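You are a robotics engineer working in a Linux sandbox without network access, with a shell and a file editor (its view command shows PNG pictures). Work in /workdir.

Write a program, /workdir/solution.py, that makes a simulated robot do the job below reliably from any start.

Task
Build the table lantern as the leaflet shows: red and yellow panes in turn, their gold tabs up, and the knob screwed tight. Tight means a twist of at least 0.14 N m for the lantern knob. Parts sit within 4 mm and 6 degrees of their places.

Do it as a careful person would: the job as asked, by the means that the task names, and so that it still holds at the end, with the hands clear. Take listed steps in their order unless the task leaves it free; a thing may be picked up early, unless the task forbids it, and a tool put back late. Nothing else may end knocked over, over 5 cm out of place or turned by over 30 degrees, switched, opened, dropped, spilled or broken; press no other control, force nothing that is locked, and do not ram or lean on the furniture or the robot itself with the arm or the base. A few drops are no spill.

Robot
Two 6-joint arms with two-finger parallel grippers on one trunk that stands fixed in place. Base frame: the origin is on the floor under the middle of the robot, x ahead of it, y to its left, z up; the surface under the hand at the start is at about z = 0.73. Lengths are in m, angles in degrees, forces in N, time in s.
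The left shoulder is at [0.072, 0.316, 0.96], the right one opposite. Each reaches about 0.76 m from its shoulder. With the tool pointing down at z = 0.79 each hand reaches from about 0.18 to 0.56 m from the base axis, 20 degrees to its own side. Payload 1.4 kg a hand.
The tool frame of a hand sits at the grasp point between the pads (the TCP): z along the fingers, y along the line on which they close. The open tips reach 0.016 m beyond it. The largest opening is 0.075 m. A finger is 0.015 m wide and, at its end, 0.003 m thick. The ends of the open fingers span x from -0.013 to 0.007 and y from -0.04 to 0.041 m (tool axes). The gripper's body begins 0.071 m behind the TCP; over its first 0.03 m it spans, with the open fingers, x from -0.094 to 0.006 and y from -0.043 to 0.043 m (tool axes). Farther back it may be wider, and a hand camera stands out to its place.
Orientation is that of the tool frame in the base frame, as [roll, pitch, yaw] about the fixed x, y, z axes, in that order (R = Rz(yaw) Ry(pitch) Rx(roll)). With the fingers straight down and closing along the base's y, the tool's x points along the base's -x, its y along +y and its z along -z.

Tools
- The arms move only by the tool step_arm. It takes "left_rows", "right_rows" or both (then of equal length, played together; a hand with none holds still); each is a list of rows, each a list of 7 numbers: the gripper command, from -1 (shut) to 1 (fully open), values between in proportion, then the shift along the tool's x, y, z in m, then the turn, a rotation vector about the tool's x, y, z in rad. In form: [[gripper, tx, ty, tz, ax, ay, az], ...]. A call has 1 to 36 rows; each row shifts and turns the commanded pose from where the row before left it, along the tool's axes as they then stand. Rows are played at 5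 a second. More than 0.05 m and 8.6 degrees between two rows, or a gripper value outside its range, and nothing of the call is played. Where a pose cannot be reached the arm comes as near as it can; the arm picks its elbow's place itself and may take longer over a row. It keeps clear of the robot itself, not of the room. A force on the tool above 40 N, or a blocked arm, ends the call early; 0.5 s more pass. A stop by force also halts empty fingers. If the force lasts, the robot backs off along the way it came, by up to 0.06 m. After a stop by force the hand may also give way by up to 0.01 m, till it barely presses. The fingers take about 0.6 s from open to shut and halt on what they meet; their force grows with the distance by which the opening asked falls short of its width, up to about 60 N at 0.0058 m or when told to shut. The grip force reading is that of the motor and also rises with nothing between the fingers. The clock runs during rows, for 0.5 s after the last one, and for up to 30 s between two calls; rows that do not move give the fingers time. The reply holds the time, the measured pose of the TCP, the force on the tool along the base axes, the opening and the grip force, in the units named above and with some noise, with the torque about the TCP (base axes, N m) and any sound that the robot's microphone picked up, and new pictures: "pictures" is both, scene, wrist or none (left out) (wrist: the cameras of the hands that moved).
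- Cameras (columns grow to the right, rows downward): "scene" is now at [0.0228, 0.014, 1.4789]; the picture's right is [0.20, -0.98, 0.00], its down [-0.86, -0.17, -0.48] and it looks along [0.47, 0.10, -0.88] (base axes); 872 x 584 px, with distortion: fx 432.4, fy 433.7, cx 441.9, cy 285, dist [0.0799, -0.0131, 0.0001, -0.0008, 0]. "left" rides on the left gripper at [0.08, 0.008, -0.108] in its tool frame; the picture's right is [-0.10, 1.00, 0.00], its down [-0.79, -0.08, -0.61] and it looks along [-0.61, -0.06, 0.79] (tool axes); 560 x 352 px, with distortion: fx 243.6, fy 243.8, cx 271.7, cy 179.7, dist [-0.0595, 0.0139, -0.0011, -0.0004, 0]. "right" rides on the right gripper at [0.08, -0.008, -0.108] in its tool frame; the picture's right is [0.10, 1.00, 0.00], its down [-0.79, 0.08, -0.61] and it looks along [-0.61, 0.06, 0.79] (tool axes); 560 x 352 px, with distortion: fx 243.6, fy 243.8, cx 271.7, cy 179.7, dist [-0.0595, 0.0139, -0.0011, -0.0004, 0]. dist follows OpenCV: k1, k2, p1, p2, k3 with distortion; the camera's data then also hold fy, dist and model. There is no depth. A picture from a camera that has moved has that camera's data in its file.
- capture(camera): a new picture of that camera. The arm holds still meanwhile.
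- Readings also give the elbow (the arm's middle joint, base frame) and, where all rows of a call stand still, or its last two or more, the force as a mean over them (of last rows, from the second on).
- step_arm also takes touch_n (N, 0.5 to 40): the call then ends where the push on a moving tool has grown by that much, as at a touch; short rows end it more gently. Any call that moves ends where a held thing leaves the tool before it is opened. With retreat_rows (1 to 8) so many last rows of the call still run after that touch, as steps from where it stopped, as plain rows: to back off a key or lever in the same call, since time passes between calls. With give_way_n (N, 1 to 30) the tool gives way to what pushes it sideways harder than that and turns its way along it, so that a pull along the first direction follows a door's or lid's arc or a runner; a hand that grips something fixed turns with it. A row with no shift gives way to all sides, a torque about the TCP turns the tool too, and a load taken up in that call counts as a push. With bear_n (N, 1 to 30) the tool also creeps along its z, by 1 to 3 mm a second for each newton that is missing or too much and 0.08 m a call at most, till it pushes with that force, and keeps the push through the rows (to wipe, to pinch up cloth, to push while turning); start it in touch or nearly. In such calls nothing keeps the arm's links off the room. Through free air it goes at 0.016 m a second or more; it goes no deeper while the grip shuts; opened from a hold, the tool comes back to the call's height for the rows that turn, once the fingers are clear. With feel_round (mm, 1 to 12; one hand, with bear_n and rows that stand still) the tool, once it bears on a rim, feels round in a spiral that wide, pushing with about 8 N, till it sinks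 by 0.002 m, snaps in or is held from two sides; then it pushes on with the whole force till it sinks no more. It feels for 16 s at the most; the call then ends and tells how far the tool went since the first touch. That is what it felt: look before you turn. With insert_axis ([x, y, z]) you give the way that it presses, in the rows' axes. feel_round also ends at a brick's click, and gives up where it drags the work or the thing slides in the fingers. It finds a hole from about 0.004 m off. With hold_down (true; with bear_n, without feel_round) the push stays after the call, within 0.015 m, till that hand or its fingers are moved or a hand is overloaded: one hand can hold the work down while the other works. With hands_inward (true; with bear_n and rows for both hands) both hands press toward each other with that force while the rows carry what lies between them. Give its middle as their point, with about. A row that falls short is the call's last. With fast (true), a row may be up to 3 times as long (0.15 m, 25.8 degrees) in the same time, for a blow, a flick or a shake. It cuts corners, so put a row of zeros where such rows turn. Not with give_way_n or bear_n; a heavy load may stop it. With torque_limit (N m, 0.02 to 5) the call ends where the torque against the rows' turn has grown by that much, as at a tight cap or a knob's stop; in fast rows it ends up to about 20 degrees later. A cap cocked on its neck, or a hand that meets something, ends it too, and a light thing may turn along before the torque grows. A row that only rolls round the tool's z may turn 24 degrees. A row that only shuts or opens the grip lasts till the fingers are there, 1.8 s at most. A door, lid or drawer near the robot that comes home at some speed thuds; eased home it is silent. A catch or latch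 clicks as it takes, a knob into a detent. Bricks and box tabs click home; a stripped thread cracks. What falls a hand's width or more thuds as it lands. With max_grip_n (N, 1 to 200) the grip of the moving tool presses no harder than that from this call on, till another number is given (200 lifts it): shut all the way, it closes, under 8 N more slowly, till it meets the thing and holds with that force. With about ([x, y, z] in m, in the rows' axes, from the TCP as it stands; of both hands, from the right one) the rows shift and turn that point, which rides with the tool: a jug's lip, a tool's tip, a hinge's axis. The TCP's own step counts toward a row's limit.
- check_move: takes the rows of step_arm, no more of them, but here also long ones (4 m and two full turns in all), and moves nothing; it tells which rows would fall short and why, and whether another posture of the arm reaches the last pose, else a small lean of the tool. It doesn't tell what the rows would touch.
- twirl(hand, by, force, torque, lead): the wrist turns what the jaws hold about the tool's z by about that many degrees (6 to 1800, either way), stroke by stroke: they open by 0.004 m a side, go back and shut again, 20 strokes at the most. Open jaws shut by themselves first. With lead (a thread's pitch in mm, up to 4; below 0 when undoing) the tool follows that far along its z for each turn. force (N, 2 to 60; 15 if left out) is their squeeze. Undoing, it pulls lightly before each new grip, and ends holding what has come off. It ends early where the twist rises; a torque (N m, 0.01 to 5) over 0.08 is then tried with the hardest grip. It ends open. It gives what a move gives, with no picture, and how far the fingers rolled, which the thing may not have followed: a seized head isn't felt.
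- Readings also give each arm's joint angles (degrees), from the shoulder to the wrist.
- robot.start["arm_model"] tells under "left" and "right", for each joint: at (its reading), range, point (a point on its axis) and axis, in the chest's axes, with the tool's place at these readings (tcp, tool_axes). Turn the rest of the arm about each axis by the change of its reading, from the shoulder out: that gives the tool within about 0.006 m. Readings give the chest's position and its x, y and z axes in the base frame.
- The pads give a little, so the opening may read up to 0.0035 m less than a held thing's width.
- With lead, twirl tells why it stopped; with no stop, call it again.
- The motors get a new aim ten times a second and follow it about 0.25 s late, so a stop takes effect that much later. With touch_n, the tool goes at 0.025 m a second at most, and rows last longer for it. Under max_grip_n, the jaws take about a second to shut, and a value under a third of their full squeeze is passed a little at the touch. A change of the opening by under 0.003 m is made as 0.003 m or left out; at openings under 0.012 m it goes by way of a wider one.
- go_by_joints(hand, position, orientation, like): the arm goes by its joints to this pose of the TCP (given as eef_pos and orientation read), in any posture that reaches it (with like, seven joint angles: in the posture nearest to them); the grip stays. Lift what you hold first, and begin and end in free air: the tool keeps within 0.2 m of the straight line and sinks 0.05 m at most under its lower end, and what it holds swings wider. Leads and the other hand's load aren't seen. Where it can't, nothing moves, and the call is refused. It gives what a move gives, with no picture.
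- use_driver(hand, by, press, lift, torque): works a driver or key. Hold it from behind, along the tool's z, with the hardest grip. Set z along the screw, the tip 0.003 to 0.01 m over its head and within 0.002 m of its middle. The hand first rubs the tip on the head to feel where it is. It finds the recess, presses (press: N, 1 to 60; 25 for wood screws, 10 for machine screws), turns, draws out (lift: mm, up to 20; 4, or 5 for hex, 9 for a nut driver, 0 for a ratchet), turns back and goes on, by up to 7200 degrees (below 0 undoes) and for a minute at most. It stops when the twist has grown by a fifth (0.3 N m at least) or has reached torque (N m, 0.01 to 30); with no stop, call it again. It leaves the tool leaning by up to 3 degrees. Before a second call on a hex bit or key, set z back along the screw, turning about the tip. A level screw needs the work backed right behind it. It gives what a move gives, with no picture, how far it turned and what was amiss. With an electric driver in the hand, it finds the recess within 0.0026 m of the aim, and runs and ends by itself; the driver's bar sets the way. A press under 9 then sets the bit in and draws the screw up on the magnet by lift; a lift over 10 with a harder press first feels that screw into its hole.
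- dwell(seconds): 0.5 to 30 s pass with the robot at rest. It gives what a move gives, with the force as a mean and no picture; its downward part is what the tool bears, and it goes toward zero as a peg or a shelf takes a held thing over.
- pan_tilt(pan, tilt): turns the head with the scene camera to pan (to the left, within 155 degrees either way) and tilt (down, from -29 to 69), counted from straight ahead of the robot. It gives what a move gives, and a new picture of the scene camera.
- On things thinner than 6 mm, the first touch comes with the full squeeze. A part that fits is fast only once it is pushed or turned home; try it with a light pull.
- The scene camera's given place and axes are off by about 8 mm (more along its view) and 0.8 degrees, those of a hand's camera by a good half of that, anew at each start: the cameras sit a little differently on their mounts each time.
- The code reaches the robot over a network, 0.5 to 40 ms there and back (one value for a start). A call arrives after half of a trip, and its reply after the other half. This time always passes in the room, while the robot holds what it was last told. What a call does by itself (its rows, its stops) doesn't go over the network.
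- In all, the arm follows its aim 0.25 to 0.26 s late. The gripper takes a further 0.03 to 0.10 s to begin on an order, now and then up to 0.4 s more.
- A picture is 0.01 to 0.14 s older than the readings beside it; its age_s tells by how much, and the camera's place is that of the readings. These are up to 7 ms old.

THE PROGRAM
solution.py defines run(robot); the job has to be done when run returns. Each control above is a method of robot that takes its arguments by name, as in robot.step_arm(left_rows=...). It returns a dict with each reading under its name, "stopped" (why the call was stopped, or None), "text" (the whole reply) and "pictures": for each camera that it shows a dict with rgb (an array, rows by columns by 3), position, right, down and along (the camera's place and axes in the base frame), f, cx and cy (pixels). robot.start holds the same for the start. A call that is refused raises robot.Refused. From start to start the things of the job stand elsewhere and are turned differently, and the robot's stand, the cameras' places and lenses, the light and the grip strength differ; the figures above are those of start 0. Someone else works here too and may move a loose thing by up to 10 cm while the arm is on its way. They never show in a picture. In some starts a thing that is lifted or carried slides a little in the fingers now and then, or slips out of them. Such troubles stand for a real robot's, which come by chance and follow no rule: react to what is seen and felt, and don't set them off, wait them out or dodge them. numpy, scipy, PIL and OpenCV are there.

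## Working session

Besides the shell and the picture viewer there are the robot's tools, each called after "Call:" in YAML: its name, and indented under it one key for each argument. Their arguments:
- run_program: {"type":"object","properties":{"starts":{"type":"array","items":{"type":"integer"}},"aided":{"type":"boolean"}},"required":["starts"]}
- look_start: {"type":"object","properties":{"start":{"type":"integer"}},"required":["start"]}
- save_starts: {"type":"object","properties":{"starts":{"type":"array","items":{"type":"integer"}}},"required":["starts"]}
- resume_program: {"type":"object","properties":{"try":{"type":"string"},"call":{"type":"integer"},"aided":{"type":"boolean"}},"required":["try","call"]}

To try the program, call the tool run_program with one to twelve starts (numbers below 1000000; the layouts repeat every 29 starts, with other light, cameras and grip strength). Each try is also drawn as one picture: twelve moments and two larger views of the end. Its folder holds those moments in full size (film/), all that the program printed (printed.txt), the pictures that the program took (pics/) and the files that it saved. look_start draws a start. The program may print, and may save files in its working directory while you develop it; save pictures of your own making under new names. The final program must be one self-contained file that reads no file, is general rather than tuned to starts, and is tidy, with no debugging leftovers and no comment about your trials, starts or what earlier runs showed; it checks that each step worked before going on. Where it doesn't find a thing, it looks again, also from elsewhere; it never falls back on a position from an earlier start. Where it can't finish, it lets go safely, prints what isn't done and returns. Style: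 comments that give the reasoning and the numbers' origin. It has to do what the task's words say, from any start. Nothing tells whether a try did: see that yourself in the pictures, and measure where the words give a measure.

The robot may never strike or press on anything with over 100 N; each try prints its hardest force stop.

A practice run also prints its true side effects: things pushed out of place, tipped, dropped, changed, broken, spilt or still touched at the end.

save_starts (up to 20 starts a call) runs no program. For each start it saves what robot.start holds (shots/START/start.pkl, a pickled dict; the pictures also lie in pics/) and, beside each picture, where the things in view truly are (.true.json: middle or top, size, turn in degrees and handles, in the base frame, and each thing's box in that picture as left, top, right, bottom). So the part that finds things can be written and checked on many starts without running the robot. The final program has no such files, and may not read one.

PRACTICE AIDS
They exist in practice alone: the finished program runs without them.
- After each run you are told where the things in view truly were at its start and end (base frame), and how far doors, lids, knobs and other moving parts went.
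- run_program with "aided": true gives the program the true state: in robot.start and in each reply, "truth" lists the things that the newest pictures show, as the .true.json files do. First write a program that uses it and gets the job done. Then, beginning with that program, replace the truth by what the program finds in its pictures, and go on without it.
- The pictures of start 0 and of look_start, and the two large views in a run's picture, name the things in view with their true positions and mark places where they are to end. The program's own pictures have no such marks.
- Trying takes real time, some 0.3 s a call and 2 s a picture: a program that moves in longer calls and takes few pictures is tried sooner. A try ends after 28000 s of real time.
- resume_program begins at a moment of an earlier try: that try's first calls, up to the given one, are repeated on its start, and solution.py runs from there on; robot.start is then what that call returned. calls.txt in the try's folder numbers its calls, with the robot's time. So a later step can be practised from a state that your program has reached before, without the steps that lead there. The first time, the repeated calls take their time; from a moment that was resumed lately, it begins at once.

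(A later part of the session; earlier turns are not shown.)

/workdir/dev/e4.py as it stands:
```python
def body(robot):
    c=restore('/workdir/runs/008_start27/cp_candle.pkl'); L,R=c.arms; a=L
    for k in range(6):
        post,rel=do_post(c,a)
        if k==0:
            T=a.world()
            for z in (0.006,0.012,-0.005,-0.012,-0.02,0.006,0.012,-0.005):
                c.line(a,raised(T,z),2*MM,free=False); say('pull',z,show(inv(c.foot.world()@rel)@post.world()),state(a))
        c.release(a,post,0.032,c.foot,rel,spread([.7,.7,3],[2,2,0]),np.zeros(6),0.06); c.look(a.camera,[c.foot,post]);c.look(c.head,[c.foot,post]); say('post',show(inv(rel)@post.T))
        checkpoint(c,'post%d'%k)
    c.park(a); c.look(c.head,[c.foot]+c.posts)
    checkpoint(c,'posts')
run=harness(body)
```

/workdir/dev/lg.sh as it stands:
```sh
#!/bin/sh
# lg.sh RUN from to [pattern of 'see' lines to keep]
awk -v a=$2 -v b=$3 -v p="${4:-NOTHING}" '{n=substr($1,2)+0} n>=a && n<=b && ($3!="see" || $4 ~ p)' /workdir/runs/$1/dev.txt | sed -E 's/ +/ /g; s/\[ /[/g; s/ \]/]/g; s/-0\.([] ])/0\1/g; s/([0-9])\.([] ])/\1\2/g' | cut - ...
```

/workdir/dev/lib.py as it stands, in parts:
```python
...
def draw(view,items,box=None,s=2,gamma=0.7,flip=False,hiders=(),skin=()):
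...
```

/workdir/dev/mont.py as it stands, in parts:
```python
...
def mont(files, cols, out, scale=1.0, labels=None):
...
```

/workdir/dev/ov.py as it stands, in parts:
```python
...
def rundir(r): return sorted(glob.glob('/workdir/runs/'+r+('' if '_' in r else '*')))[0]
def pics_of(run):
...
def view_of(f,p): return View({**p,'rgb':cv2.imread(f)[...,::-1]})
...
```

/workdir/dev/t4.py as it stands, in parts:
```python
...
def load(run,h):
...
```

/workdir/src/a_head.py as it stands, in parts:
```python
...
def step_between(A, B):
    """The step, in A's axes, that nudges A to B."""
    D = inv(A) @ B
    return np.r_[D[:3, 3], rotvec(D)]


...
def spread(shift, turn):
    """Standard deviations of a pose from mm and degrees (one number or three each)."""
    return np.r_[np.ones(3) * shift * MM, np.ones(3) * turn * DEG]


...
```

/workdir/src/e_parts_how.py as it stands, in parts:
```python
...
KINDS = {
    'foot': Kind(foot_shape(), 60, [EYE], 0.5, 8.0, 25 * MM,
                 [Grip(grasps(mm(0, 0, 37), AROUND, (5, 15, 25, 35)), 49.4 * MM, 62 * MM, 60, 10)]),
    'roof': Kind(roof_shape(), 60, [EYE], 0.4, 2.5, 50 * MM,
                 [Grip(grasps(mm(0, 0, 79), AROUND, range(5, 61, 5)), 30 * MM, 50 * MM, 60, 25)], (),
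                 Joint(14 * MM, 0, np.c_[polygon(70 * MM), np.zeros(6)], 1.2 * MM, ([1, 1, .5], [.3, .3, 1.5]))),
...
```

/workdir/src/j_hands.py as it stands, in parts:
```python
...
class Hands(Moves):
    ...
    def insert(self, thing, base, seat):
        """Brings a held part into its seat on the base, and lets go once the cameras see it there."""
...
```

```bash
cd /workdir && W=230 dev/lg.sh 027_start8 345 408 'pane'
```

```text
[345 574s] > watch right [497.3 144.4 866.8] 0.4363 2.743 []
[346 581s] < watch True q [14 9 98 45 -44 -48] d 0.44
[346 581s] > take pane1 plan(left w5)
[348 587s] see pane1 True l#348 0.78/520 l#348 0.70/508 d [1.6 0.6 -0.6 0.1 -1.1 -0.2] | est-true [9.8 3.1 6.2]
[349 589s] line to [426.8 427.8 928.6] miss [1.7 -0.6 2.3 0 -0.2 0.1] F [3 0 2] w 0.0 gap 22.0
[350 589s] see pane1 True l#350 0.76/721 l#350 0.35/768 d [-1.5 0.5 0.3 1.6 0.6 0.3] | est-true [9.7 2.2 5.6]
[351 592s] line to [427.8 424.7 902.9] miss [2.3 -1.5 -0.7 -0.1 0 -0.3] F [1 1 2] w 0.0 gap 22.0
[352 593s] settle [-2.3 1.5 0.7] -> [0.2 0.9 -0.1] max 1.1 in 1
[354 596s] shut 40 gap 4.1
[355 598s] line to [427.6 423.5 938.1] miss [1.1 0.2 -0.3 0 -0.1 0] F [1 1 -3] w 0.3 gap 4.1
[357 613s] > insert pane1 crown [63.7 36.8 -128] yaw 120.0 tilt 0.0
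[360 613s] see pane1 True r#358 0.99/524 l#359 0.65/724 s#360 0.60/329 r#358 0.99/521 l#359 0.76/732 s#360 0.60/329 d [-2.4 0.2 -3.2 0.5 1.3 -3] | est-true [10.5 -2.7 1.3]
[361 618s] line to [493.1 147.5 1058.7] miss [0.7 0.2 1 -0.2 -0.3 -0.2] F [8 -1 5] w 0.1 gap 4.1
[364 618s] see pane1 True r#362 0.90/525 l#363 0.79/729 s#364 0.55/311 r#362 0.96/525 l#363 0.85/734 s#364 0.56/314 d [0.2 0 -0.2 0.1 -0.1 -0.6] | est-true [10.7 -3.1 1.8]
[368 624s] settle [-1 -0.3 -2.6] -> [-0.3 0.1 -0.6] max 0.4 in 4
[368 624s] > sink pane1 crown [63.7 36.8 -128] yaw 120.0 tilt 0.0
[369 626s] line to [493.2 147.8 1048] miss [1.8 0.1 7.3 -0.2 -1.2 0.2] F [6 -2 6] w 0.1 gap 4.1
[369 626s] < sink False rel [-3.9 -1.3 141.5 -0.3 1.2 0.2]
[370 627s] line to [493.2 147.8 1059] miss [-0.1 -0.2 -0.6 -0.1 0 -0.1] F [-6 2 -4] w 0.1 gap 4.1
[373 627s] see pane1 True r#371 0.94/528 l#372 0.80/734 s#373 0.62/313 d [-0.2 -0.1 0 0 -0.1 -0.5] | est-true [10.7 -2.7 1.5]
[373 627s] settle [0.4 0.4 -1.3] -> [0.4 0.4 -1.3] max 0.6 in 0
[373 627s] > sink pane1 crown [63.7 36.8 -128] yaw 120.0 tilt 0.0
[374 632s] line to [493.5 147.9 1048] miss [2.2 0.7 7 -0.3 -1.2 0.1] F [-2 0 0] w 0.1 gap 4.1
[374 632s] < sink False rel [-4.3 -1.7 141.1 -0.2 1.3 0.1]
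[375 633s] line to [493.5 147.9 1059] miss [0 -0.6 -1.2 -0.2 0.3 -0.1] F [-5 2 -3] w 0.2 gap 4.1
[378 633s] see pane1 True r#376 0.90/530 l#377 0.83/759 s#378 0.62/315 d [0 0.1 -0.4 0 -0.1 -0.3] | est-true [11.1 -2.7 1.2]
[381 638s] settle [0.2 0.7 0] -> [0 -0.1 0.4] max 0.3 in 3
[381 638s] > sink pane1 crown [63.7 36.8 -128] yaw 120.0 tilt 0.0
[382 640s] line to [493.7 147.8 1048.5] miss [2.1 0.2 6.8 -0.2 -1.2 0.1] F [5 -1 5] w 0.2 gap 4.1
[382 640s] < sink False rel [-4.2 -1.5 141 -0.3 1.2 0.1]
[383 641s] line to [493.7 147.8 1059.5] miss [0.9 -0.3 1.1 0 0 -0.1] F [-3 2 -2] w 0.4 gap 4.1
[386 641s] see pane1 True r#384 0.94/529 l#385 0.82/741 s#386 0.55/316 d [0 0 0.2 0 0 -0.1] | est-true [10.8 -2.7 1.1]
[392 649s] settle [0.7 -0.2 -2.9] -> [-0.9 0 -0.1] max 0.9 in 6
[392 649s] > sink pane1 crown [63.7 36.8 -128] yaw 120.0 tilt 0.0
[393 651s] line to [493.8 148 1048.4] miss [1.6 -0.3 3.4 -0.1 -0.6 0.1] F [6 -2 3] w 0.4 gap 4.1
[394 652s] line to [493.8 148 1045.9] miss [2.9 -1.7 4.7 -0.6 -0.9 -0.1] F [5 -2 4] w 0.4 gap 4.1
[394 652s] < sink False rel [-5.3 1.5 136.3 0.2 1.1 -0.1]
[395 654s] line to [493.8 148 1059.4] miss [1.1 0.3 1.1 0 -0.3 0.2] F [-5 2 -5] w 0.2 gap 4.1
[398 654s] see pane1 True r#396 0.94/527 l#397 0.79/758 s#398 0.54/315 r#396 0.97/526 l#397 0.82/751 s#398 0.55/313 d [-0.1 0.1 0.1 0 0 0] | est-true [10.2 -2.2 1]
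[400 659s] settle [-3.5 0.5 -2.9] -> [0.6 0.1 -0.2] max 0.6 in 2
[400 659s] > sink pane1 crown [63.7 36.8 -128] yaw 120.0 tilt 0.0
[401 661s] line to [494 148 1048.3] miss [2.8 -0.5 6.7 -0.3 -1.1 0] F [5 -2 4] w 0.2 gap 4.1
[401 661s] < sink False rel [-4.9 -0.6 140.9 -0.1 1.1 0]
[402 662s] line to [494 148 1059.3] miss [0.6 0.1 1 -0.1 -0.2 0.1] F [-6 2 -4] w 0.1 gap 4.1
[405 662s] see pane1 True r#403 0.94/528 l#404 0.76/753 s#405 0.55/316 r#403 0.97/524 l#404 0.80/744 s#405 0.55/314 d [0 0 0.1 0 0 0] | est-true [11.1 -1.9 0.9]
[407 666s] settle [1.5 -1.5 -2.7] -> [0.5 -0.4 -1] max 0.5 in 2
[407 666s] > sink pane1 crown [63.7 36.8 -128] yaw 120.0 tilt 0.0
[408 668s] line to [494 148.1 1048.3] miss [2.2 -0.7 6.7 -0.5 -1.3 0.1] F [8 -3 7] w 0.1 gap 4.1
[408 668s] < sink False rel [-5.1 0 140.9 0 1.4 0.1]
[408 668s] TROUBLE in insert the pane does not go into its seat
[408 668s] > recover
[408 668s] > withdraw
```

```bash
cd /workdir && W=200 dev/lg.sh 027_start2 19 130 'candle' | grep -v "settle" | head -90
```

```text
[21 104s] see candle True r#21 0.56/262 r#21 0.65/257 d [-1.1 -1.9 0 0 0 0] | est-true [-4.9 -6.3 -0.1]
[22 106s] line to [592.7 -40.8 816] miss [0.7 0.1 4 0.3 -0.3 -0.3] F [1 -1 2] w 0.0 gap 55.0
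[23 106s] see candle True r#23 0.52/343 r#23 0.52/343 d [0.1 0.1 -0.1 0 0 0] | est-true [-4.9 -6.2 -0.2]
[24 109s] line to [592.7 -40.8 790.9] miss [0.6 0 2.1 0.1 -0.1 -0.1] F [-4 -2 2] w 0.0 gap 55.0
[26 113s] shut 20 gap 37.1
[27 116s] line to [593.2 -40.8 844.3] miss [-1.2 -0.4 -3.4 -0.2 0.4 0] F [4 1 -3] w 1.0 gap 37.1
[28 120s] > insert candle foot [0 0 26.5] yaw -15.0 tilt 0.0
[31 120s] see candle True l#29 0.75/115 r#30 0.55/290 l#29 0.90/121 r#30 0.68/283 d [1.5 1.8 -0.5 -0.2 1.2 0] | est-true [-0.9 -4.3 0.6]
[32 124s] line to [434.4 27.3 838.2] miss [0.6 0.9 2.5 0 -0.1 -0.1] F [0 -1 -1] w 0.8 gap 37.1
[35 124s] see candle True l#33 0.83/123 r#34 0.58/283 l#33 0.90/121 r#34 0.58/284 d [0 0 0.1 0 0 0] | est-true [-1.5 -4.2 0.2]
[38 131s] > sink candle foot [0 0 26.5] yaw -15.0 tilt 0.0
[39 132s] line to [434.3 27.4 827.1] miss [0.4 0.7 2.1 0.4 -0.1 -0.2] F [1 2 4] w 0.8 gap 37.1
[40 134s] line to [434.3 27.4 823.3] miss [0.5 0.7 5.3 0.2 -0.2 0] F [1 3 4] w 0.8 gap 37.1
[40 134s] < sink False rel [0.8 0.8 7.5 0.2 -0.2 0]
[41 136s] line to [434.3 27.4 838.1] miss [-0.2 0.9 0.1 0 0.2 0] F [-1 -1 -4] w 1.4 gap 37.1
[44 136s] see candle True l#42 0.77/124 r#43 0.71/283 l#42 0.84/123 r#43 0.67/286 d [0.2 0.1 0.3 0.1 -0.1 0] | est-true [-1.7 -3.7 0.3]
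[55 151s] > sink candle foot [0 0 26.5] yaw -15.0 tilt 0.0
[56 153s] line to [434.2 27.4 826.9] miss [2.4 2.9 5.2 0.7 -0.6 0.1] F [-3 -3 2] w 1.4 gap 37.1
[56 153s] < sink False rel [3.6 3 11.3 0.5 -0.7 0.1]
[57 155s] line to [434.2 27.4 837.9] miss [3.2 2.2 3.2 0.3 -0.4 -0.2] F [4 4 -3] w 1.8 gap 37.1
[60 155s] see candle True l#58 0.82/122 r#59 0.64/283 l#58 0.90/121 r#59 0.66/283 d [-0.1 -0.1 0 0 0 0.1] | est-true [-1.3 -4.8 0.1]
[66 165s] > sink candle foot [0 0 26.5] yaw -15.0 tilt 0.0
[67 167s] line to [434.2 27.5 826.9] miss [2.5 3.3 5.6 1 -0.8 -0.1] F [-1 -2 1] w 1.8 gap 37.1
[67 167s] < sink False rel [4.2 3.8 11.9 0.8 -1 -0.1]
[68 168s] line to [434.2 27.5 837.9] miss [2.8 3 3.4 0.5 -0.6 0] F [0 0 -3] w 1.3 gap 37.1
[71 168s] see candle True l#69 0.84/120 r#70 0.66/283 l#69 0.91/115 r#70 0.62/283 d [0 0.1 -0.2 0.1 0 0] | est-true [-1.6 -4.4 0]
[74 175s] > sink candle foot [0 0 26.5] yaw -15.0 tilt 0.0
[75 177s] line to [434.1 27.5 827] miss [2.3 3 4.7 0.6 -0.6 -0.1] F [0 0 2] w 1.3 gap 37.1
[75 177s] < sink False rel [3.6 3.1 10.8 0.5 -0.7 -0.1]
[76 178s] line to [434.1 27.5 838] miss [-0.2 -0.5 -2.5 -0.3 0.1 0] F [0 -1 -3] w 1.5 gap 37.1
[79 178s] see candle True l#77 0.82/126 r#78 0.68/283 l#77 0.87/121 r#78 0.63/286 d [0 -0.1 0.1 -0.2 0.1 0.2] | est-true [-1.1 -4.6 -0.5]
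[86 187s] > sink candle foot [0 0 26.5] yaw -15.0 tilt 0.0
[87 189s] line to [434 27.4 826.8] miss [2 2.5 4.5 0.6 -0.7 0.1] F [-2 -3 2] w 1.5 gap 37.1
[87 189s] < sink False rel [3.3 2.7 10.7 0.5 -0.8 0.1]
[88 191s] line to [434 27.4 837.8] miss [1.8 2.1 2.3 0.4 -0.3 0.1] F [2 1 -2] w 1.4 gap 37.1
[91 191s] see candle True l#89 0.81/125 r#90 0.66/283 l#89 0.90/123 r#90 0.61/286 d [-0.1 -0.1 0.1 -0.1 0.1 0] | est-true [-1.2 -3.8 0.3]
[97 200s] > sink candle foot [0 0 26.5] yaw -15.0 tilt 0.0
[98 202s] line to [434 27.4 826.7] miss [2.1 3.6 4.9 1 -0.6 0.1] F [-2 0 1] w 1.4 gap 37.1
[98 202s] < sink False rel [3.5 4.2 11.1 0.9 -0.7 0.1]
[98 202s] TROUBLE in insert the candle does not go into its seat
[98 202s] > recover
[98 202s] > withdraw
[101 206s] line to [436.4 31.6 861.8] miss [1.4 2.4 1.6 0.4 -0.3 0.1] F [3 3 -2] w 1.4 gap 37.1
[101 206s] > park right
[103 215s] > park left
[105 222s] > add_one [candle]
[106 222s] > watch left [440.8 33 799.3] 0.4363 -2.429 []
[107 235s] < watch True q [-6 -12 125 42 33 43] d 0.39
[109 245s] > insert candle foot [0 0 26.5] yaw -15.0 tilt 0.0
[112 245s] see candle True l#110 0.74/119 r#111 0.62/283 l#110 0.74/118 r#111 0.62/291 d [-0.4 -0.4 0 -0.2 0.2 0.1] | est-true [-1.4 -4.8 -0.6]
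[113 250s] line to [434.2 27.6 837.6] miss [-1.6 -2.4 -3.2 -0.5 0.2 0] F [1 1 2] w 0.2 gap 37.1
[116 250s] see candle True l#114 0.75/117 r#115 0.63/283 l#114 0.91/82 r#115 0.70/281 d [1.2 1 -0.5 0.5 -0.8 0] | est-true [-1.3 -3.6 -0.4]
[118 255s] > sink candle foot [0 0 26.5] yaw -15.0 tilt 0.0
[119 256s] line to [433.9 27.2 827.3] miss [-0.2 -0.4 -0.5 -0.1 -0.1 0] F [-5 -5 -1] w 0.2 gap 37.1
[120 258s] line to [433.9 27.2 820.8] miss [-1 0.2 0.3 -0.1 -0.1 0.1] F [-2 -3 3] w 0.2 gap 37.1
[120 258s] < sink True rel [-0.9 0.3 -0.2 -0.1 -0.1 0.1]
[123 258s] see candle True l#121 0.85/67 r#122 0.80/200 d [0 0 -0.2 -0.1 0.1 0] | est-true [-1.5 -3.6 -1.3]
[123 258s] > let_go right
[126 264s] line to [433.2 27.3 851.5] miss [-1 -0.9 -2.9 -0.3 0.4 0] F [0 -1 -2] w 0.0 gap 55.1
[127 266s] line to [432.2 26.4 878.6] miss [-1.3 -1 -3.2 0 0.1 0] F [0 0 -2] w 0.0 gap 55.1
[130 266s] see candle True l#128 0.78/148 r#129 0.69/260 l#128 0.79/148 r#129 0.80/259 d [-0.8 -0.2 -1.3 0.1 0.5 0] | est-true [-1.4 -4.3 -1.6]
[130 266s] < insert None rel [-0.9 0 -1.3 0.2 0.5 0]
[130 266s] CHECKPOINT 130 cpu 103
[130 266s] > add_one [post0 post1 post2 post3 post4 post5]
```

```bash
cd /workdir && W=210 dev/lg.sh 027_start8 300 374 'crown|foot|rack' | grep -v "settle\|line to" | head -70; grep -E "see (foot|rack)" runs/027_start8/dev.txt | awk '{ if ($0 ~ /False|None/) print }' | cut -c1-170 | head; grep "find" runs/027_start8/dev.txt | grep "<"
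```

```text
[300 504s] see rack True l#298 0.65/287 r#299 0.71/278 l#298 0.71/291 r#299 0.71/270 d [0 0 0 0 0 0] 
[300 504s] see foot True l#298 0.83/261 r#299 0.66/468 s#300 0.79/240 l#298 0.82/258 r#299 0.66/453 s#300 0.79/238 d [0 0 0 0 0 0] | est-true [9.6 -0.8 -0.4]
[300 504s] see crown True l#298 0.85/935 r#299 0.87/1827 s#300 0.78/170 d [0 0 0.5 0 0.1 -0.1] | est-true [10.1 -0.8 -0.4]
[300 504s] < insert None rel [0 0 0.5 0.1 0.1 -0.1]
[300 504s] CHECKPOINT 300 cpu 186
[300 504s] > add_one [pane0 pane1 pane2 pane3 pane4 pane5]
[301 504s] see foot True s#301 0.79/241 s#301 0.81/246 d [0 0 0 0 0 0] | est-true [9.6 -0.8 -0.4]
[301 504s] > watch right [439.1 8.8 866.7] 0.4363 2.734 []
[303 511s] < watch True q [16 6 113 32 -43 -46] d 0.28
[303 511s] > take pane0 plan(left w5)
[306 518s] see rack True l#306 0.60/63 l#306 0.74/54 d [-0.2 0.9 0 0 0 -0.5] 
[308 520s] see rack True l#308 0.73/351 l#308 0.70/343 d [-0.3 0.1 0 0 0 1.2] 
[312 527s] shut 40 gap 4.1
[315 540s] > insert pane0 crown [-63.7 -36.8 -128] yaw 120.0 tilt 0.0
[318 540s] see foot True r#316 0.74/1087 s#318 0.75/1007 r#316 0.73/1086 s#318 0.75/1006 d [0 0 0 0 0 0] | est-true [9.6 -0.7 -0.4]
[318 540s] see rack True r#316 0.45/342 r#316 0.69/365 d [1.1 -6 0 0 0 -3.6] 
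[318 540s] see crown True r#316 0.71/986 l#317 0.89/796 s#318 0.83/608 d [0 0.1 0.1 0 0 0] | est-true [10.2 -0.6 -0.3]
[322 544s] see foot True r#320 0.74/1096 s#322 0.75/981 r#320 0.74/1095 s#322 0.75/977 d [0 0 0 0 0 0] | est-true [9.6 -0.7 -0.4]
[322 544s] see rack True r#320 0.71/375 r#320 0.71/385 d [0.2 -0.9 0 0 0 -0.5] 
[322 544s] see crown True r#320 0.70/981 l#321 0.89/934 s#322 0.79/625 r#320 0.73/985 l#321 0.89/937 s#322 0.79/631 d [0 0.1 0 0 0 0] | est-true [10.3 -0.5 -0.3]
[325 549s] > sink pane0 crown [-63.7 -36.8 -128] yaw 120.0 tilt 0.0
[335 568s] < sink True rel [-2.9 1.3 6.2 0.2 0.5 -0.2]
[338 568s] see foot True r#336 0.69/799 l#337 0.89/130 s#338 0.70/654 r#336 0.69/800 l#337 0.89/130 s#338 0.70/650 d [0 0 0 0 0 0] | est-true [9.7 -0.7 -0.4]
[338 568s] see rack True r#336 0.70/226 r#336 0.66/236 d [-0.1 0 0 0 0 0] 
[338 568s] see crown True r#336 0.62/933 l#337 0.52/1705 s#338 0.55/169 r#336 0.69/933 l#337 0.82/1669 s#338 0.83/166 d [-0.4 1.1 0.4 0 0 2.3] | est-true [9.9 -0.4 0.1]
[338 568s] > let_go left
[344 574s] see foot True r#342 0.69/805 l#343 0.53/269 s#344 0.71/833 r#342 0.70/804 l#343 0.56/275 s#344 0.72/833 d [0 0 0 0 0 0] | est-true [9.7 -0.7 -0.4]
[344 574s] see rack True r#342 0.68/242 r#342 0.58/235 d [0 0 0 0 0 0] 
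[344 574s] see crown True r#342 0.63/1114 l#343 0.75/1664 s#344 0.76/235 r#342 0.71/1039 l#343 0.84/1726 s#344 0.85/232 d [0.7 -0.9 -0.1 0 0.1 -1.9] | est-true [9.6 -1.3 0.1]
[344 574s] < insert None rel [-1.5 0.1 -1.1 -0.1 0 -0.3]
[344 574s] CHECKPOINT 344 cpu 202
[344 574s] > add_one [pane0 pane1 pane2 pane3 pane4 pane5]
[345 574s] see foot True s#345 0.73/830 s#345 0.73/838 d [0 0 0 0 0 0] | est-true [9.7 -0.7 -0.4]
[345 574s] > watch right [497.3 144.4 866.8] 0.4363 2.743 []
[346 581s] < watch True q [14 9 98 45 -44 -48] d 0.44
[346 581s] > take pane1 plan(left w5)
[350 589s] see rack True l#350 0.57/594 l#350 0.53/567 d [-0.3 0.7 0 0 0 0.3] 
[354 596s] shut 40 gap 4.1
[357 613s] > insert pane1 crown [63.7 36.8 -128] yaw 120.0 tilt 0.0
[360 613s] see foot True r#358 0.78/334 l#359 0.76/118 s#360 0.72/1157 r#358 0.79/344 l#359 0.76/116 s#360 0.71/1157 d [0 0 0 0 0 0] | est-true [9.7 -0.7 -0.4]
[360 613s] see rack True r#358 0.63/383 s#360 0.75/895 r#358 0.62/377 s#360 0.75/898 d [-0.2 -1.6 0 0 0 -0.2] 
[360 613s] see crown True r#358 0.71/1244 l#359 0.87/989 s#360 0.82/1079 r#358 0.72/1244 l#359 0.88/977 s#360 0.82/1078 d [0.1 0.1 -0.1 0 0 0] | est-true [9.8 -1.3 0]
[364 618s] see foot True r#362 0.79/334 l#363 0.87/46 s#364 0.73/1157 r#362 0.81/335 l#363 0.80/46 s#364 0.73/1156 d [0 0 0 0 0 0] | est-true [9.7 -0.7 -0.4]
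[364 618s] see rack True r#362 0.62/379 s#364 0.77/949 r#362 0.63/368 s#364 0.74/949 d [-0.1 -0.2 0 0 0 -0.1] 
[364 618s] see crown True r#362 0.69/1240 l#363 0.86/1020 s#364 0.81/1054 r#362 0.69/1253 l#363 0.88/998 s#364 0.81/1054 d [0 0 0 0 0 0] | est-true [9.8 -1.3 -0.1]
[368 624s] > sink pane1 crown [63.7 36.8 -128] yaw 120.0 tilt 0.0
[369 626s] < sink False rel [-3.9 -1.3 141.5 -0.3 1.2 0.2]
[373 627s] see foot True r#371 0.79/335 l#372 0.70/67 s#373 0.73/1157 r#371 0.77/327 l#372 0.77/55 s#373 0.74/1156 d [0 0 0 0 0 0] | est-true [9.7 -0.7 -0.4]
[373 627s] see rack True r#371 0.67/381 s#373 0.77/941 r#371 0.66/358 s#373 0.75/943 d [0 -0.1 0 0 0 0] 
[373 627s] see crown True r#371 0.68/1240 l#372 0.86/1008 s#373 0.81/1051 r#371 0.71/1239 l#372 0.87/1009 s#373 0.81/1054 d [-0.1 0 0 0 0 0] | est-true [10.8 -1.2 -0.1]
[373 627s] > sink pane1 crown [63.7 36.8 -128] yaw 120.0 tilt 0.0
[374 632s] < sink False rel [-4.3 -1.7 141.1 -0.2 1.3 0.1]
[7 49s]        see rack None l#7 0.16/47 d [0. 0. 0. 0. 0. 0.] 
[142 275s]        see rack None l#142 0.40/1051 l#142 0.46/1019 d [0. 0. 0. 0. 0. 0.] 
[5 13s]   < find True [476.8  94.8 730. ] yaw -23.4 tilt 0.0
[5 13s]   < find True [ 722.  -340.8  730. ] yaw -18.1 tilt 0.0
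[5 13s]   < find True [ 447.7 -198.9  730. ] yaw 21.7 tilt 0.0
[5 13s]   < find True [506.4 437.9 730. ] yaw -84.5 tilt 0.0
[5 13s]   < find True [472.  290.3 730. ] yaw -3.8 tilt 0.0
[5 13s]   < find True [737.3  66.2 730. ] yaw -0.6 tilt 0.0
[5 13s]   < find True [637.5 121.9 730. ] yaw -0.0 tilt 0.0
[5 13s]   < find True [ 520.6 -350.2  744. ] yaw 62.9 tilt 90.0
```

```bash
cd /workdir && cat > dev/tr.py <<'EOF'
# changes of the truth over an aided run: python3 dev/tr.py RUN name [mm]
import sys,pickle,numpy as np
log=pickle.load(open('/workdir/runs/%s/log.pkl'%sys.argv[1],'rb')); last={}; thr=float(sys.argv[3]) if len(sys.argv)>3 else 2
for name,kw,r in log:
    for t in r.get('truth') or []:
        if sys.argv[2] in t['name']:
            c=np.array(t['centre'])*1000; L=last.setdefault(t['name'],[])
            if not any(np.abs(c-p).max()<thr and abs(t['yaw']-y)<2 for p,y,n in L[-(1 if sys.argv[2] not in('pane','post') else 99):]):
                print(r.get('_n'),t['name'],c,t['yaw'],t['tilt']); L.append((c,t['yaw'],r.get('_n')))
EOF
python3 dev/tr.py 027_start8 foot; python3 dev/tr.py 027_start8 pane 3 | head -30; python3 dev/tr.py 027_start8 holder;  python3 dev/tr.py 027_start8 rack; python3 dev/tr.py 027_start8 crown
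```

```text
None lantern foot [470.  96. 750.] -83.0 0
25 lantern foot [466.  98. 763.] -83.0 1
26 lantern foot [456.  79. 768.] -83.0 0
30 lantern foot [460.  77. 752.] -83.0 1
31 lantern foot [459.  77. 750.] -83.0 0
None fish pane [370. 425. 820.] -84.0 1
None blossom pane [417. 430. 820.] -84.0 1
None fish pane [517. 440. 820.] -84.0 1
None blossom pane [470. 435. 820.] -84.0 1
None fish pane [566. 445. 820.] -84.0 1
None blossom pane [616. 450. 820.] -84.0 1
312 fish pane [369. 428. 821.] -90.0 1
312 blossom pane [419. 428. 820.] -90.0 0
312 fish pane [519. 431. 820.] -89.0 0
312 blossom pane [469. 429. 820.] -89.0 0
312 fish pane [568. 433. 820.] -89.0 0
312 blossom pane [619. 435. 820.] -89.0 1
313 fish pane [370. 427. 856.] -90.0 1
314 fish pane [ 436.   25. 1019.] 163.0 1
315 fish pane [430.   9. 987.] 157.0 0
319 fish pane [430.  13. 978.] 161.0 0
326 fish pane [431.  11. 969.] 161.0 1
327 fish pane [430.  11. 964.] 161.0 0
328 fish pane [430.  11. 948.] 161.0 0
329 fish pane [430.  11. 909.] 161.0 0
330 fish pane [432.  11. 870.] 161.0 0
331 fish pane [431.  10. 851.] 161.0 0
332 fish pane [432.   9. 847.] 161.0 1
333 fish pane [432.   9. 844.] 161.0 1
334 fish pane [431.  10. 839.] 161.0 0
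340 fish pane [432.   9. 832.] 157.0 0
355 blossom pane [420. 428. 855.] -90.0 0
356 blossom pane [486. 162. 987.] 162.0 2
357 blossom pane [487. 148. 985.] 157.0 1
361 blossom pane [488. 148. 977.] 160.0 1
60 post holder [462. 291. 746.] -93.0 0
None crown frame [ 443. -195.  736.] -98.0 0
281 crown frame [ 440. -195.  785.] -98.0 1
282 crown frame [460.  76. 916.] -83.0 0
286 crown frame [459.  78. 909.] -83.0 0
290 crown frame [458.  78. 896.] -83.0 0
291 crown frame [458.  78. 892.] -83.0 0
327 crown frame [457.  79. 891.] -81.0 0
330 crown frame [459.  80. 891.] -80.0 0
331 crown frame [458.  78. 891.] -81.0 0
340 crown frame [460.  78. 891.] -83.0 0
369 crown frame [462.  77. 891.] -83.0 0
370 crown frame [459.  78. 891.] -83.0 0
374 crown frame [462.  77. 891.] -84.0 0
375 crown frame [459.  77. 891.] -83.0 0
382 crown frame [464.  77. 891.] -84.0 0
383 crown frame [460.  78. 891.] -83.0 0
393 crown frame [462.  79. 891.] -82.0 0
394 crown frame [465.  75. 891.] -81.0 0
395 crown frame [460.  77. 891.] -83.0 0
401 crown frame [464.  77. 891.] -84.0 0
402 crown frame [460.  77. 891.] -83.0 0
408 crown frame [462.  77. 891.] -84.0 0
411 crown frame [460.  77. 891.] -83.0 0
457 crown frame [462.  76. 891.] -84.0 0
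458 crown frame [460.  77. 891.] -83.0 0
468 crown frame [462.  76. 891.] -83.0 0
469 crown frame [460.  77. 891.] -83.0 0
478 crown frame [462.  77. 891.] -82.0 0
481 crown frame [460.  78. 891.] -83.0 0
502 crown frame [460.  80. 891.] -82.0 0
503 crown frame [460.  78. 891.] -83.0 0
509 crown frame [462.  76. 891.] -84.0 0
510 crown frame [460.  78. 891.] -83.0 0
```

```bash
cd /workdir && export OMP_NUM_THREADS=1 && S=1.5 python3 dev/ov.py 027_start8 358 359 350 360 && cp view/ov.png view/a.png
```

```text
(no output)
```

View /workdir/view/a.png

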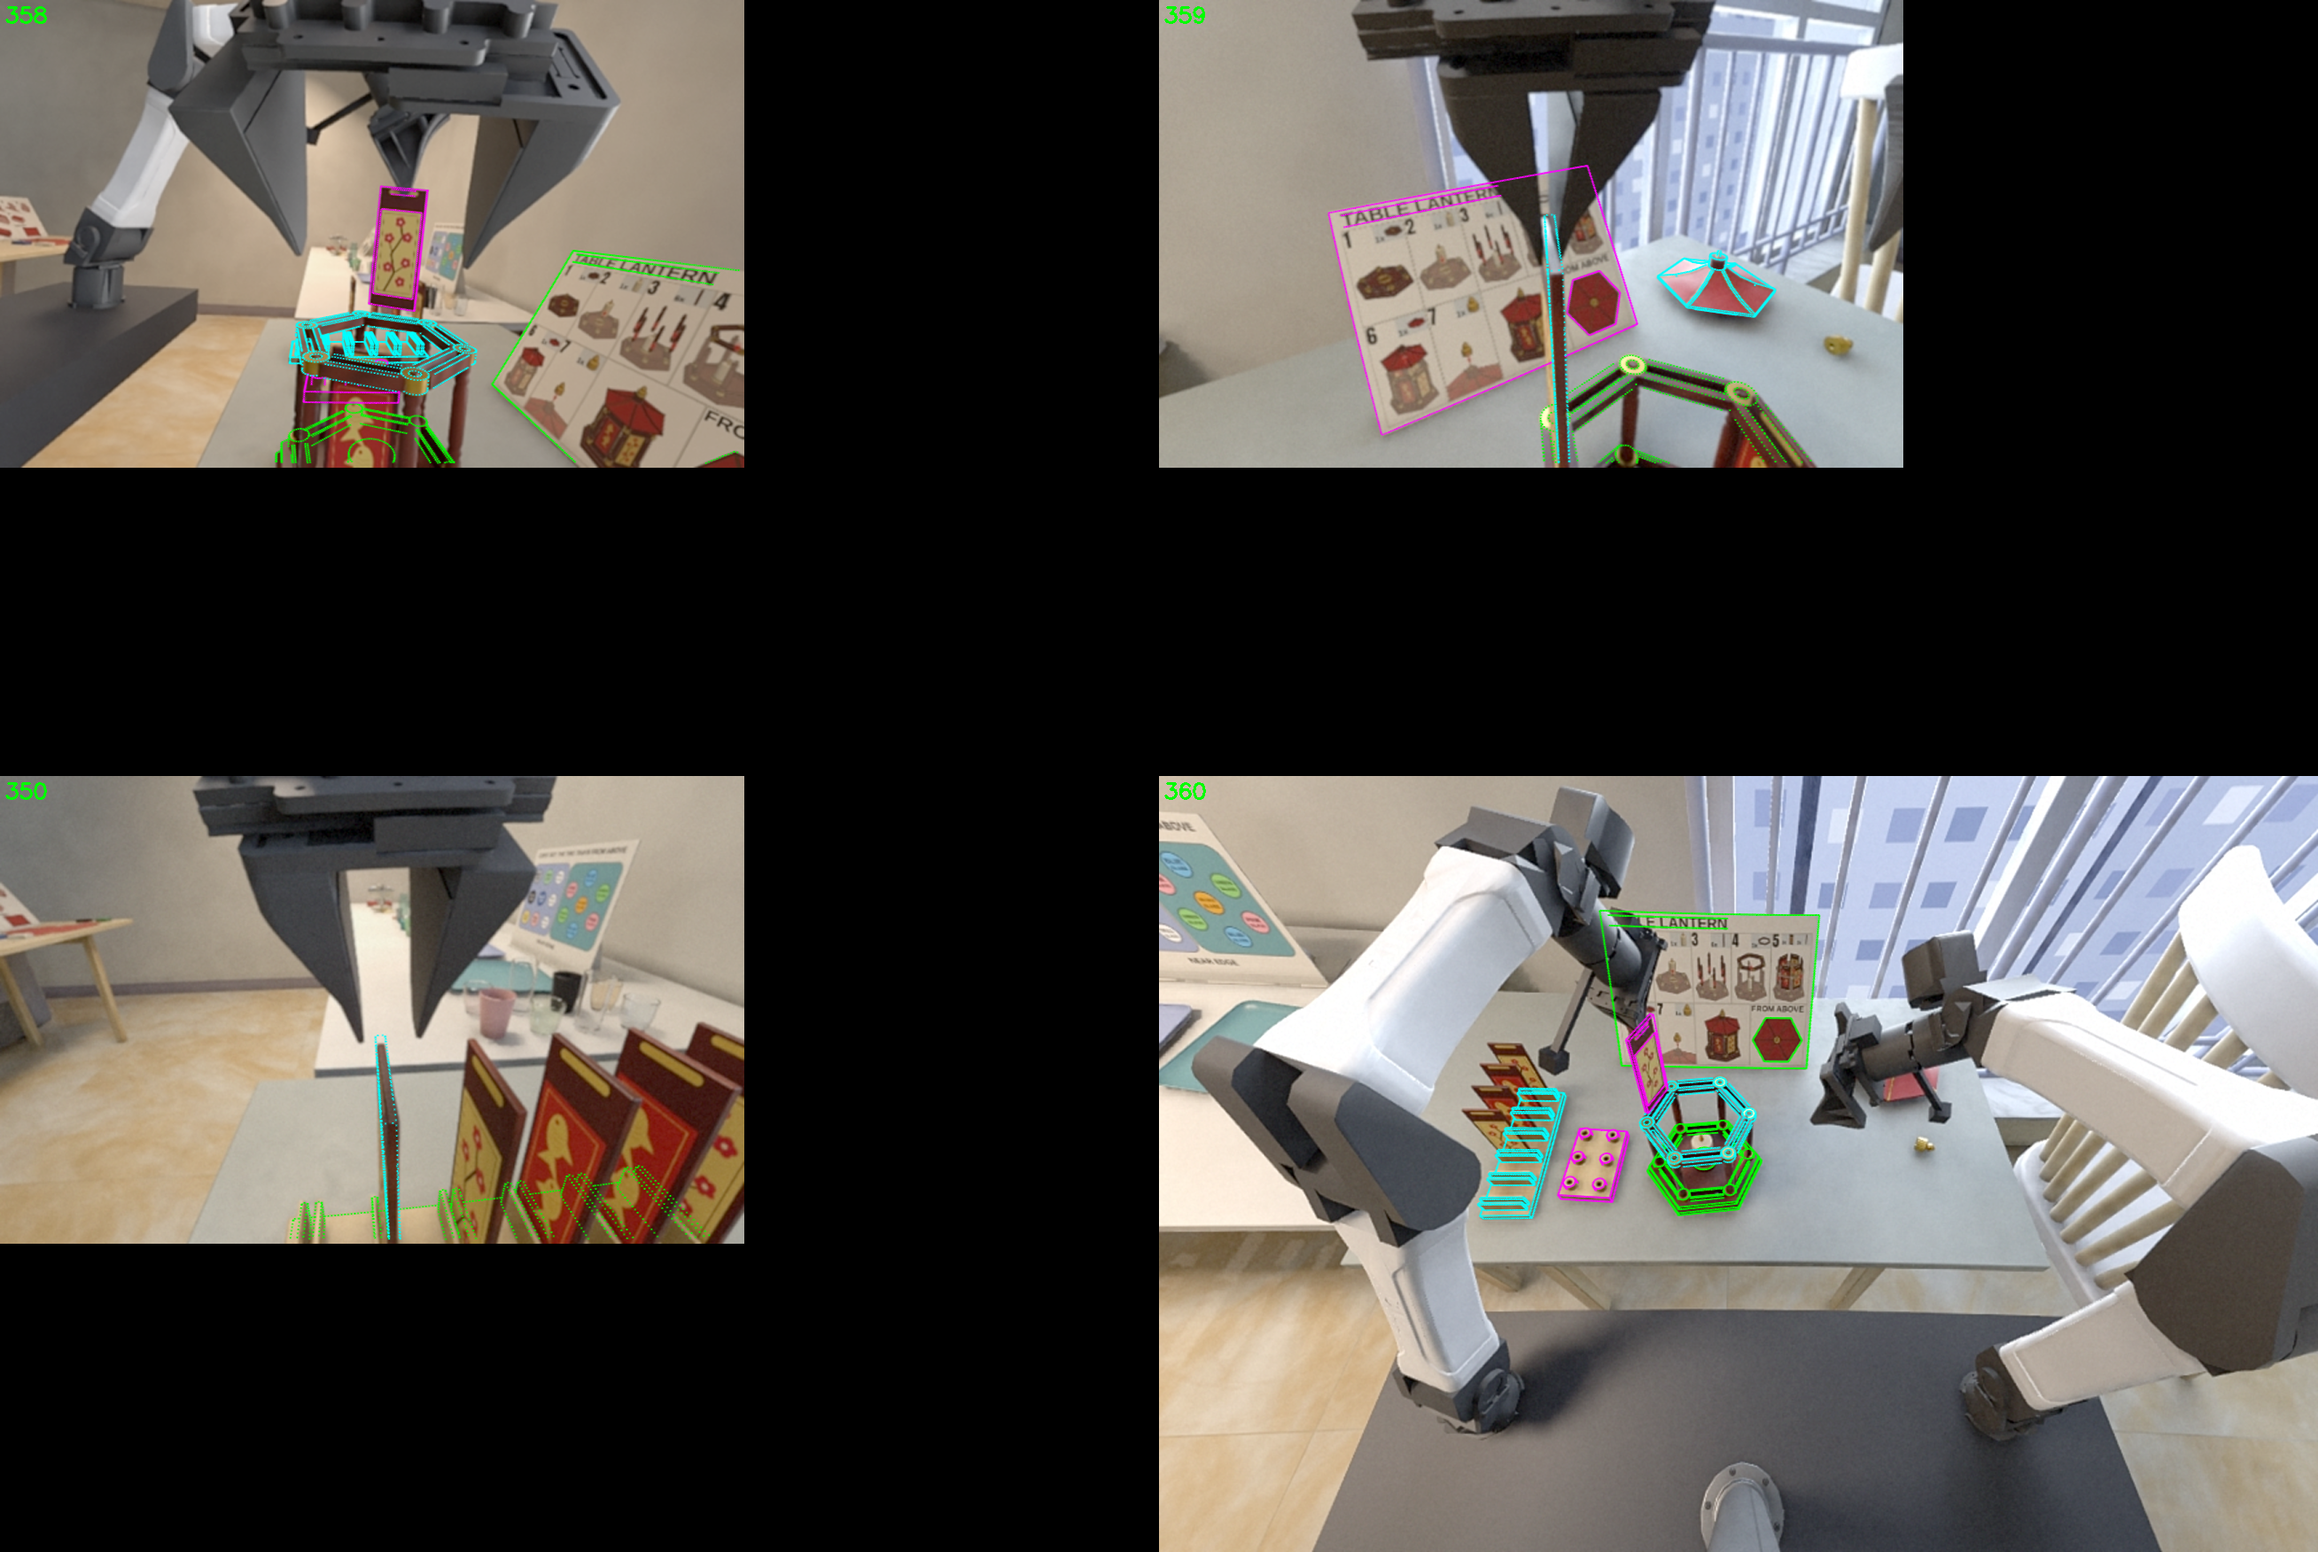

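```bash
cd /workdir && grep -n "pass_to\|doubt(" dev/e6.py dev/common.py dev/e7.py dev/e4.py src_v2/h*.py src_v2/i*.py 2>/dev/null | cut -c1-220 | head -30; cat dev/fric.py | head -40
```

```text
dev/e6.py:24:    c.release(a,p,op,c.foot,rel,doubt([.7,.5,.5],[.3,.3,.5]),doubt([1,2,6],[2,.3,1]),0.05); c.inspect(a,[c.foot,c.crown,p]); say('  pane',off(c,p,c.foot.world()@rel))
dev/common.py:32:    c.release(a,post,0.032,c.foot,rel,doubt([.4,.4,.5],[.5,.5,0]),doubt([.3,.3,1],[2.5,2.5,0]),0.06); c.look(c.other(a).camera,[c.foot,post])
dev/common.py:41:    c.release(a,c.crown,0.045,c.foot,rel,doubt([1,1,.5],[.3,.3,.5]),doubt([2,2,4],[3,3,2]),0.06); c.inspect(a,[c.foot,c.crown]); say('crown',off(c,c.crown,c.foot.world()@rel))
dev/common.py:56:    c.release(a,c.roof,0.05,c.foot,rel,doubt([1,1,.5],[.3,.3,1.5]),doubt([3,3,6],[3,3,2]),0.06); c.inspect(a,[c.foot,c.crown,c.roof]); say('roof',off(c,c.roof,c.foot.world()@rel))
dev/common.py:68:    c.release(a,k,0.05,None,pose([*k.world()[:2,3],TABLE]),doubt([3,3,.15],[.05,.05,0]),doubt([6,6,0],0),0.05); c.look(a.camera,[c.foot,k]); say(show(k.world()))
dev/common.py:79:    c.release(a,k,0.05,None,lying([*apply(W,mm(0,0,18))[:2],TABLE+0.014],np.arctan2(W[1,2],W[0,2])),doubt([.2,3,3],[8,.5,0],pose(0.018*Z)),doubt([0,5,5],[15,0,0],pose(0.018*Z)),0.05); c.look(a.camera,[c.
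dev/e7.py:4:    k=Thing(c.belief,'knob',knob_shape()); k.put(None,pose([0.321,-0.304,0.7442],-151*DEG*Z)@pose(turn=90*DEG*Y)@pose(-0.019*Z),doubt([3,3,1],[5,5,10])); c.knob=k
src_v2/h_cell.py:88:        self.head.put(None, view.read, doubt([5, 5, 8], 0.7))
src_v2/i_hands.py:56:        thing.pass_to(arm, doubt([.5, 1, .5], [1, 1.5, 1], pads), doubt([3, .5, 3], [1.5, 7, 1.5], pads))
import sys
exec(open('/workdir/dev/base.py').read())
def series(f,h):
    log=pickle.load(open(f,'rb')); st=log[0][2]; k=Kin(st,h); C=read_pose(st,h); qc=k.at.copy(); out=[]
    for i,(name,kw,r) in enumerate(log):
        if name=='step_arm' and h+'_rows' in kw:
            qs=[qc]
            for row in kw[h+'_rows']:
                C=C@pose(rv(row[4:]),row[1:4]); qc=k.ik(C,qc)[0]; qs.append(qc)
            q=np.radians(r[h+'_joint angles'])[IDX]
            out.append((i,np.degrees(qc),np.degrees(q),np.degrees(qs[-1]-qs[0]),r[h+'_contact_force'],r['time_s']))
    return out
if __name__=='__main__':
  for f in ['runs/005_start27/log.pkl','runs/005_start28/log.pkl']:
    for h in ['right','left']:
        S=series(f,h)
        E=np.array([s[2]-s[1] for s in S]); D=np.array([s[3] for s in S])
        print(f,h)
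        for j in range(6):
            p=D[:,j]>3; n=D[:,j]<-3
            print(j,'pos %.2f +- %.2f  neg %.2f +- %.2f'%(E[p,j].mean(),E[p,j].std(),E[n,j].mean(),E[n,j].std()))
        if '27' in f and h=='left':
            for s in S[-36:-8]: print(s[0],(s[1]-S[-35][1]).round(2)[0],(s[2]-S[-35][1]).round(2),(s[2]-s[1]).round(2))
```

```bash
cd /workdir && cat > /tmp/z.py <<'EOF'
import sys; sys.path.insert(0,'/workdir/dev')
from ov import *
run=rundir('027_start8'); P=pics_of(run); obs=pickle.load(open(run+'/obs.pkl','rb'))
ims=[]
for n,nm in((359,'pane1'),(317,'pane0')):
    v=view_of(*P[n]); os_=[o for o in obs if o['n']==n and o['names']==[nm]]
    for o in os_: print(n,o['share'],o['sd']/spread(1,1),step_between(o['T0'],o['T'])/spread(1,1))
    box=(235,0,285,200)
    ims+=[draw(v,[],box=box,s=4,flip=True),draw(v,[(KINDS['pane'].shape,os_[0]['T0'])],box=box,s=4,flip=True),draw(v,[(KINDS['pane'].shape,os_[-1]['T'])],box=box,s=4,flip=True)]
mont(ims,6,'/workdir/view/a.png')
EOF
python3 /tmp/z.py
```

```text
359 0.6478847496789949 [0.8399 2.4871 0.6015 0.9263 0.4374 1.0055] [-0.1613 -0.0712 -0.0637 -0.5742  0.0695 -3.6478]
359 0.7578679362419577 [0.9108 3.3586 0.683  1.2865 0.477  1.4615] [-0.3391  0.6092 -0.0957 -0.5329  0.1273 -3.6671]
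317 0.8932941026877982 [0.725  2.11   0.5398 0.7839 0.3379 0.8818] [-0.3114  3.7826  0.0565  0.3822 -0.0532 -3.2021]
```

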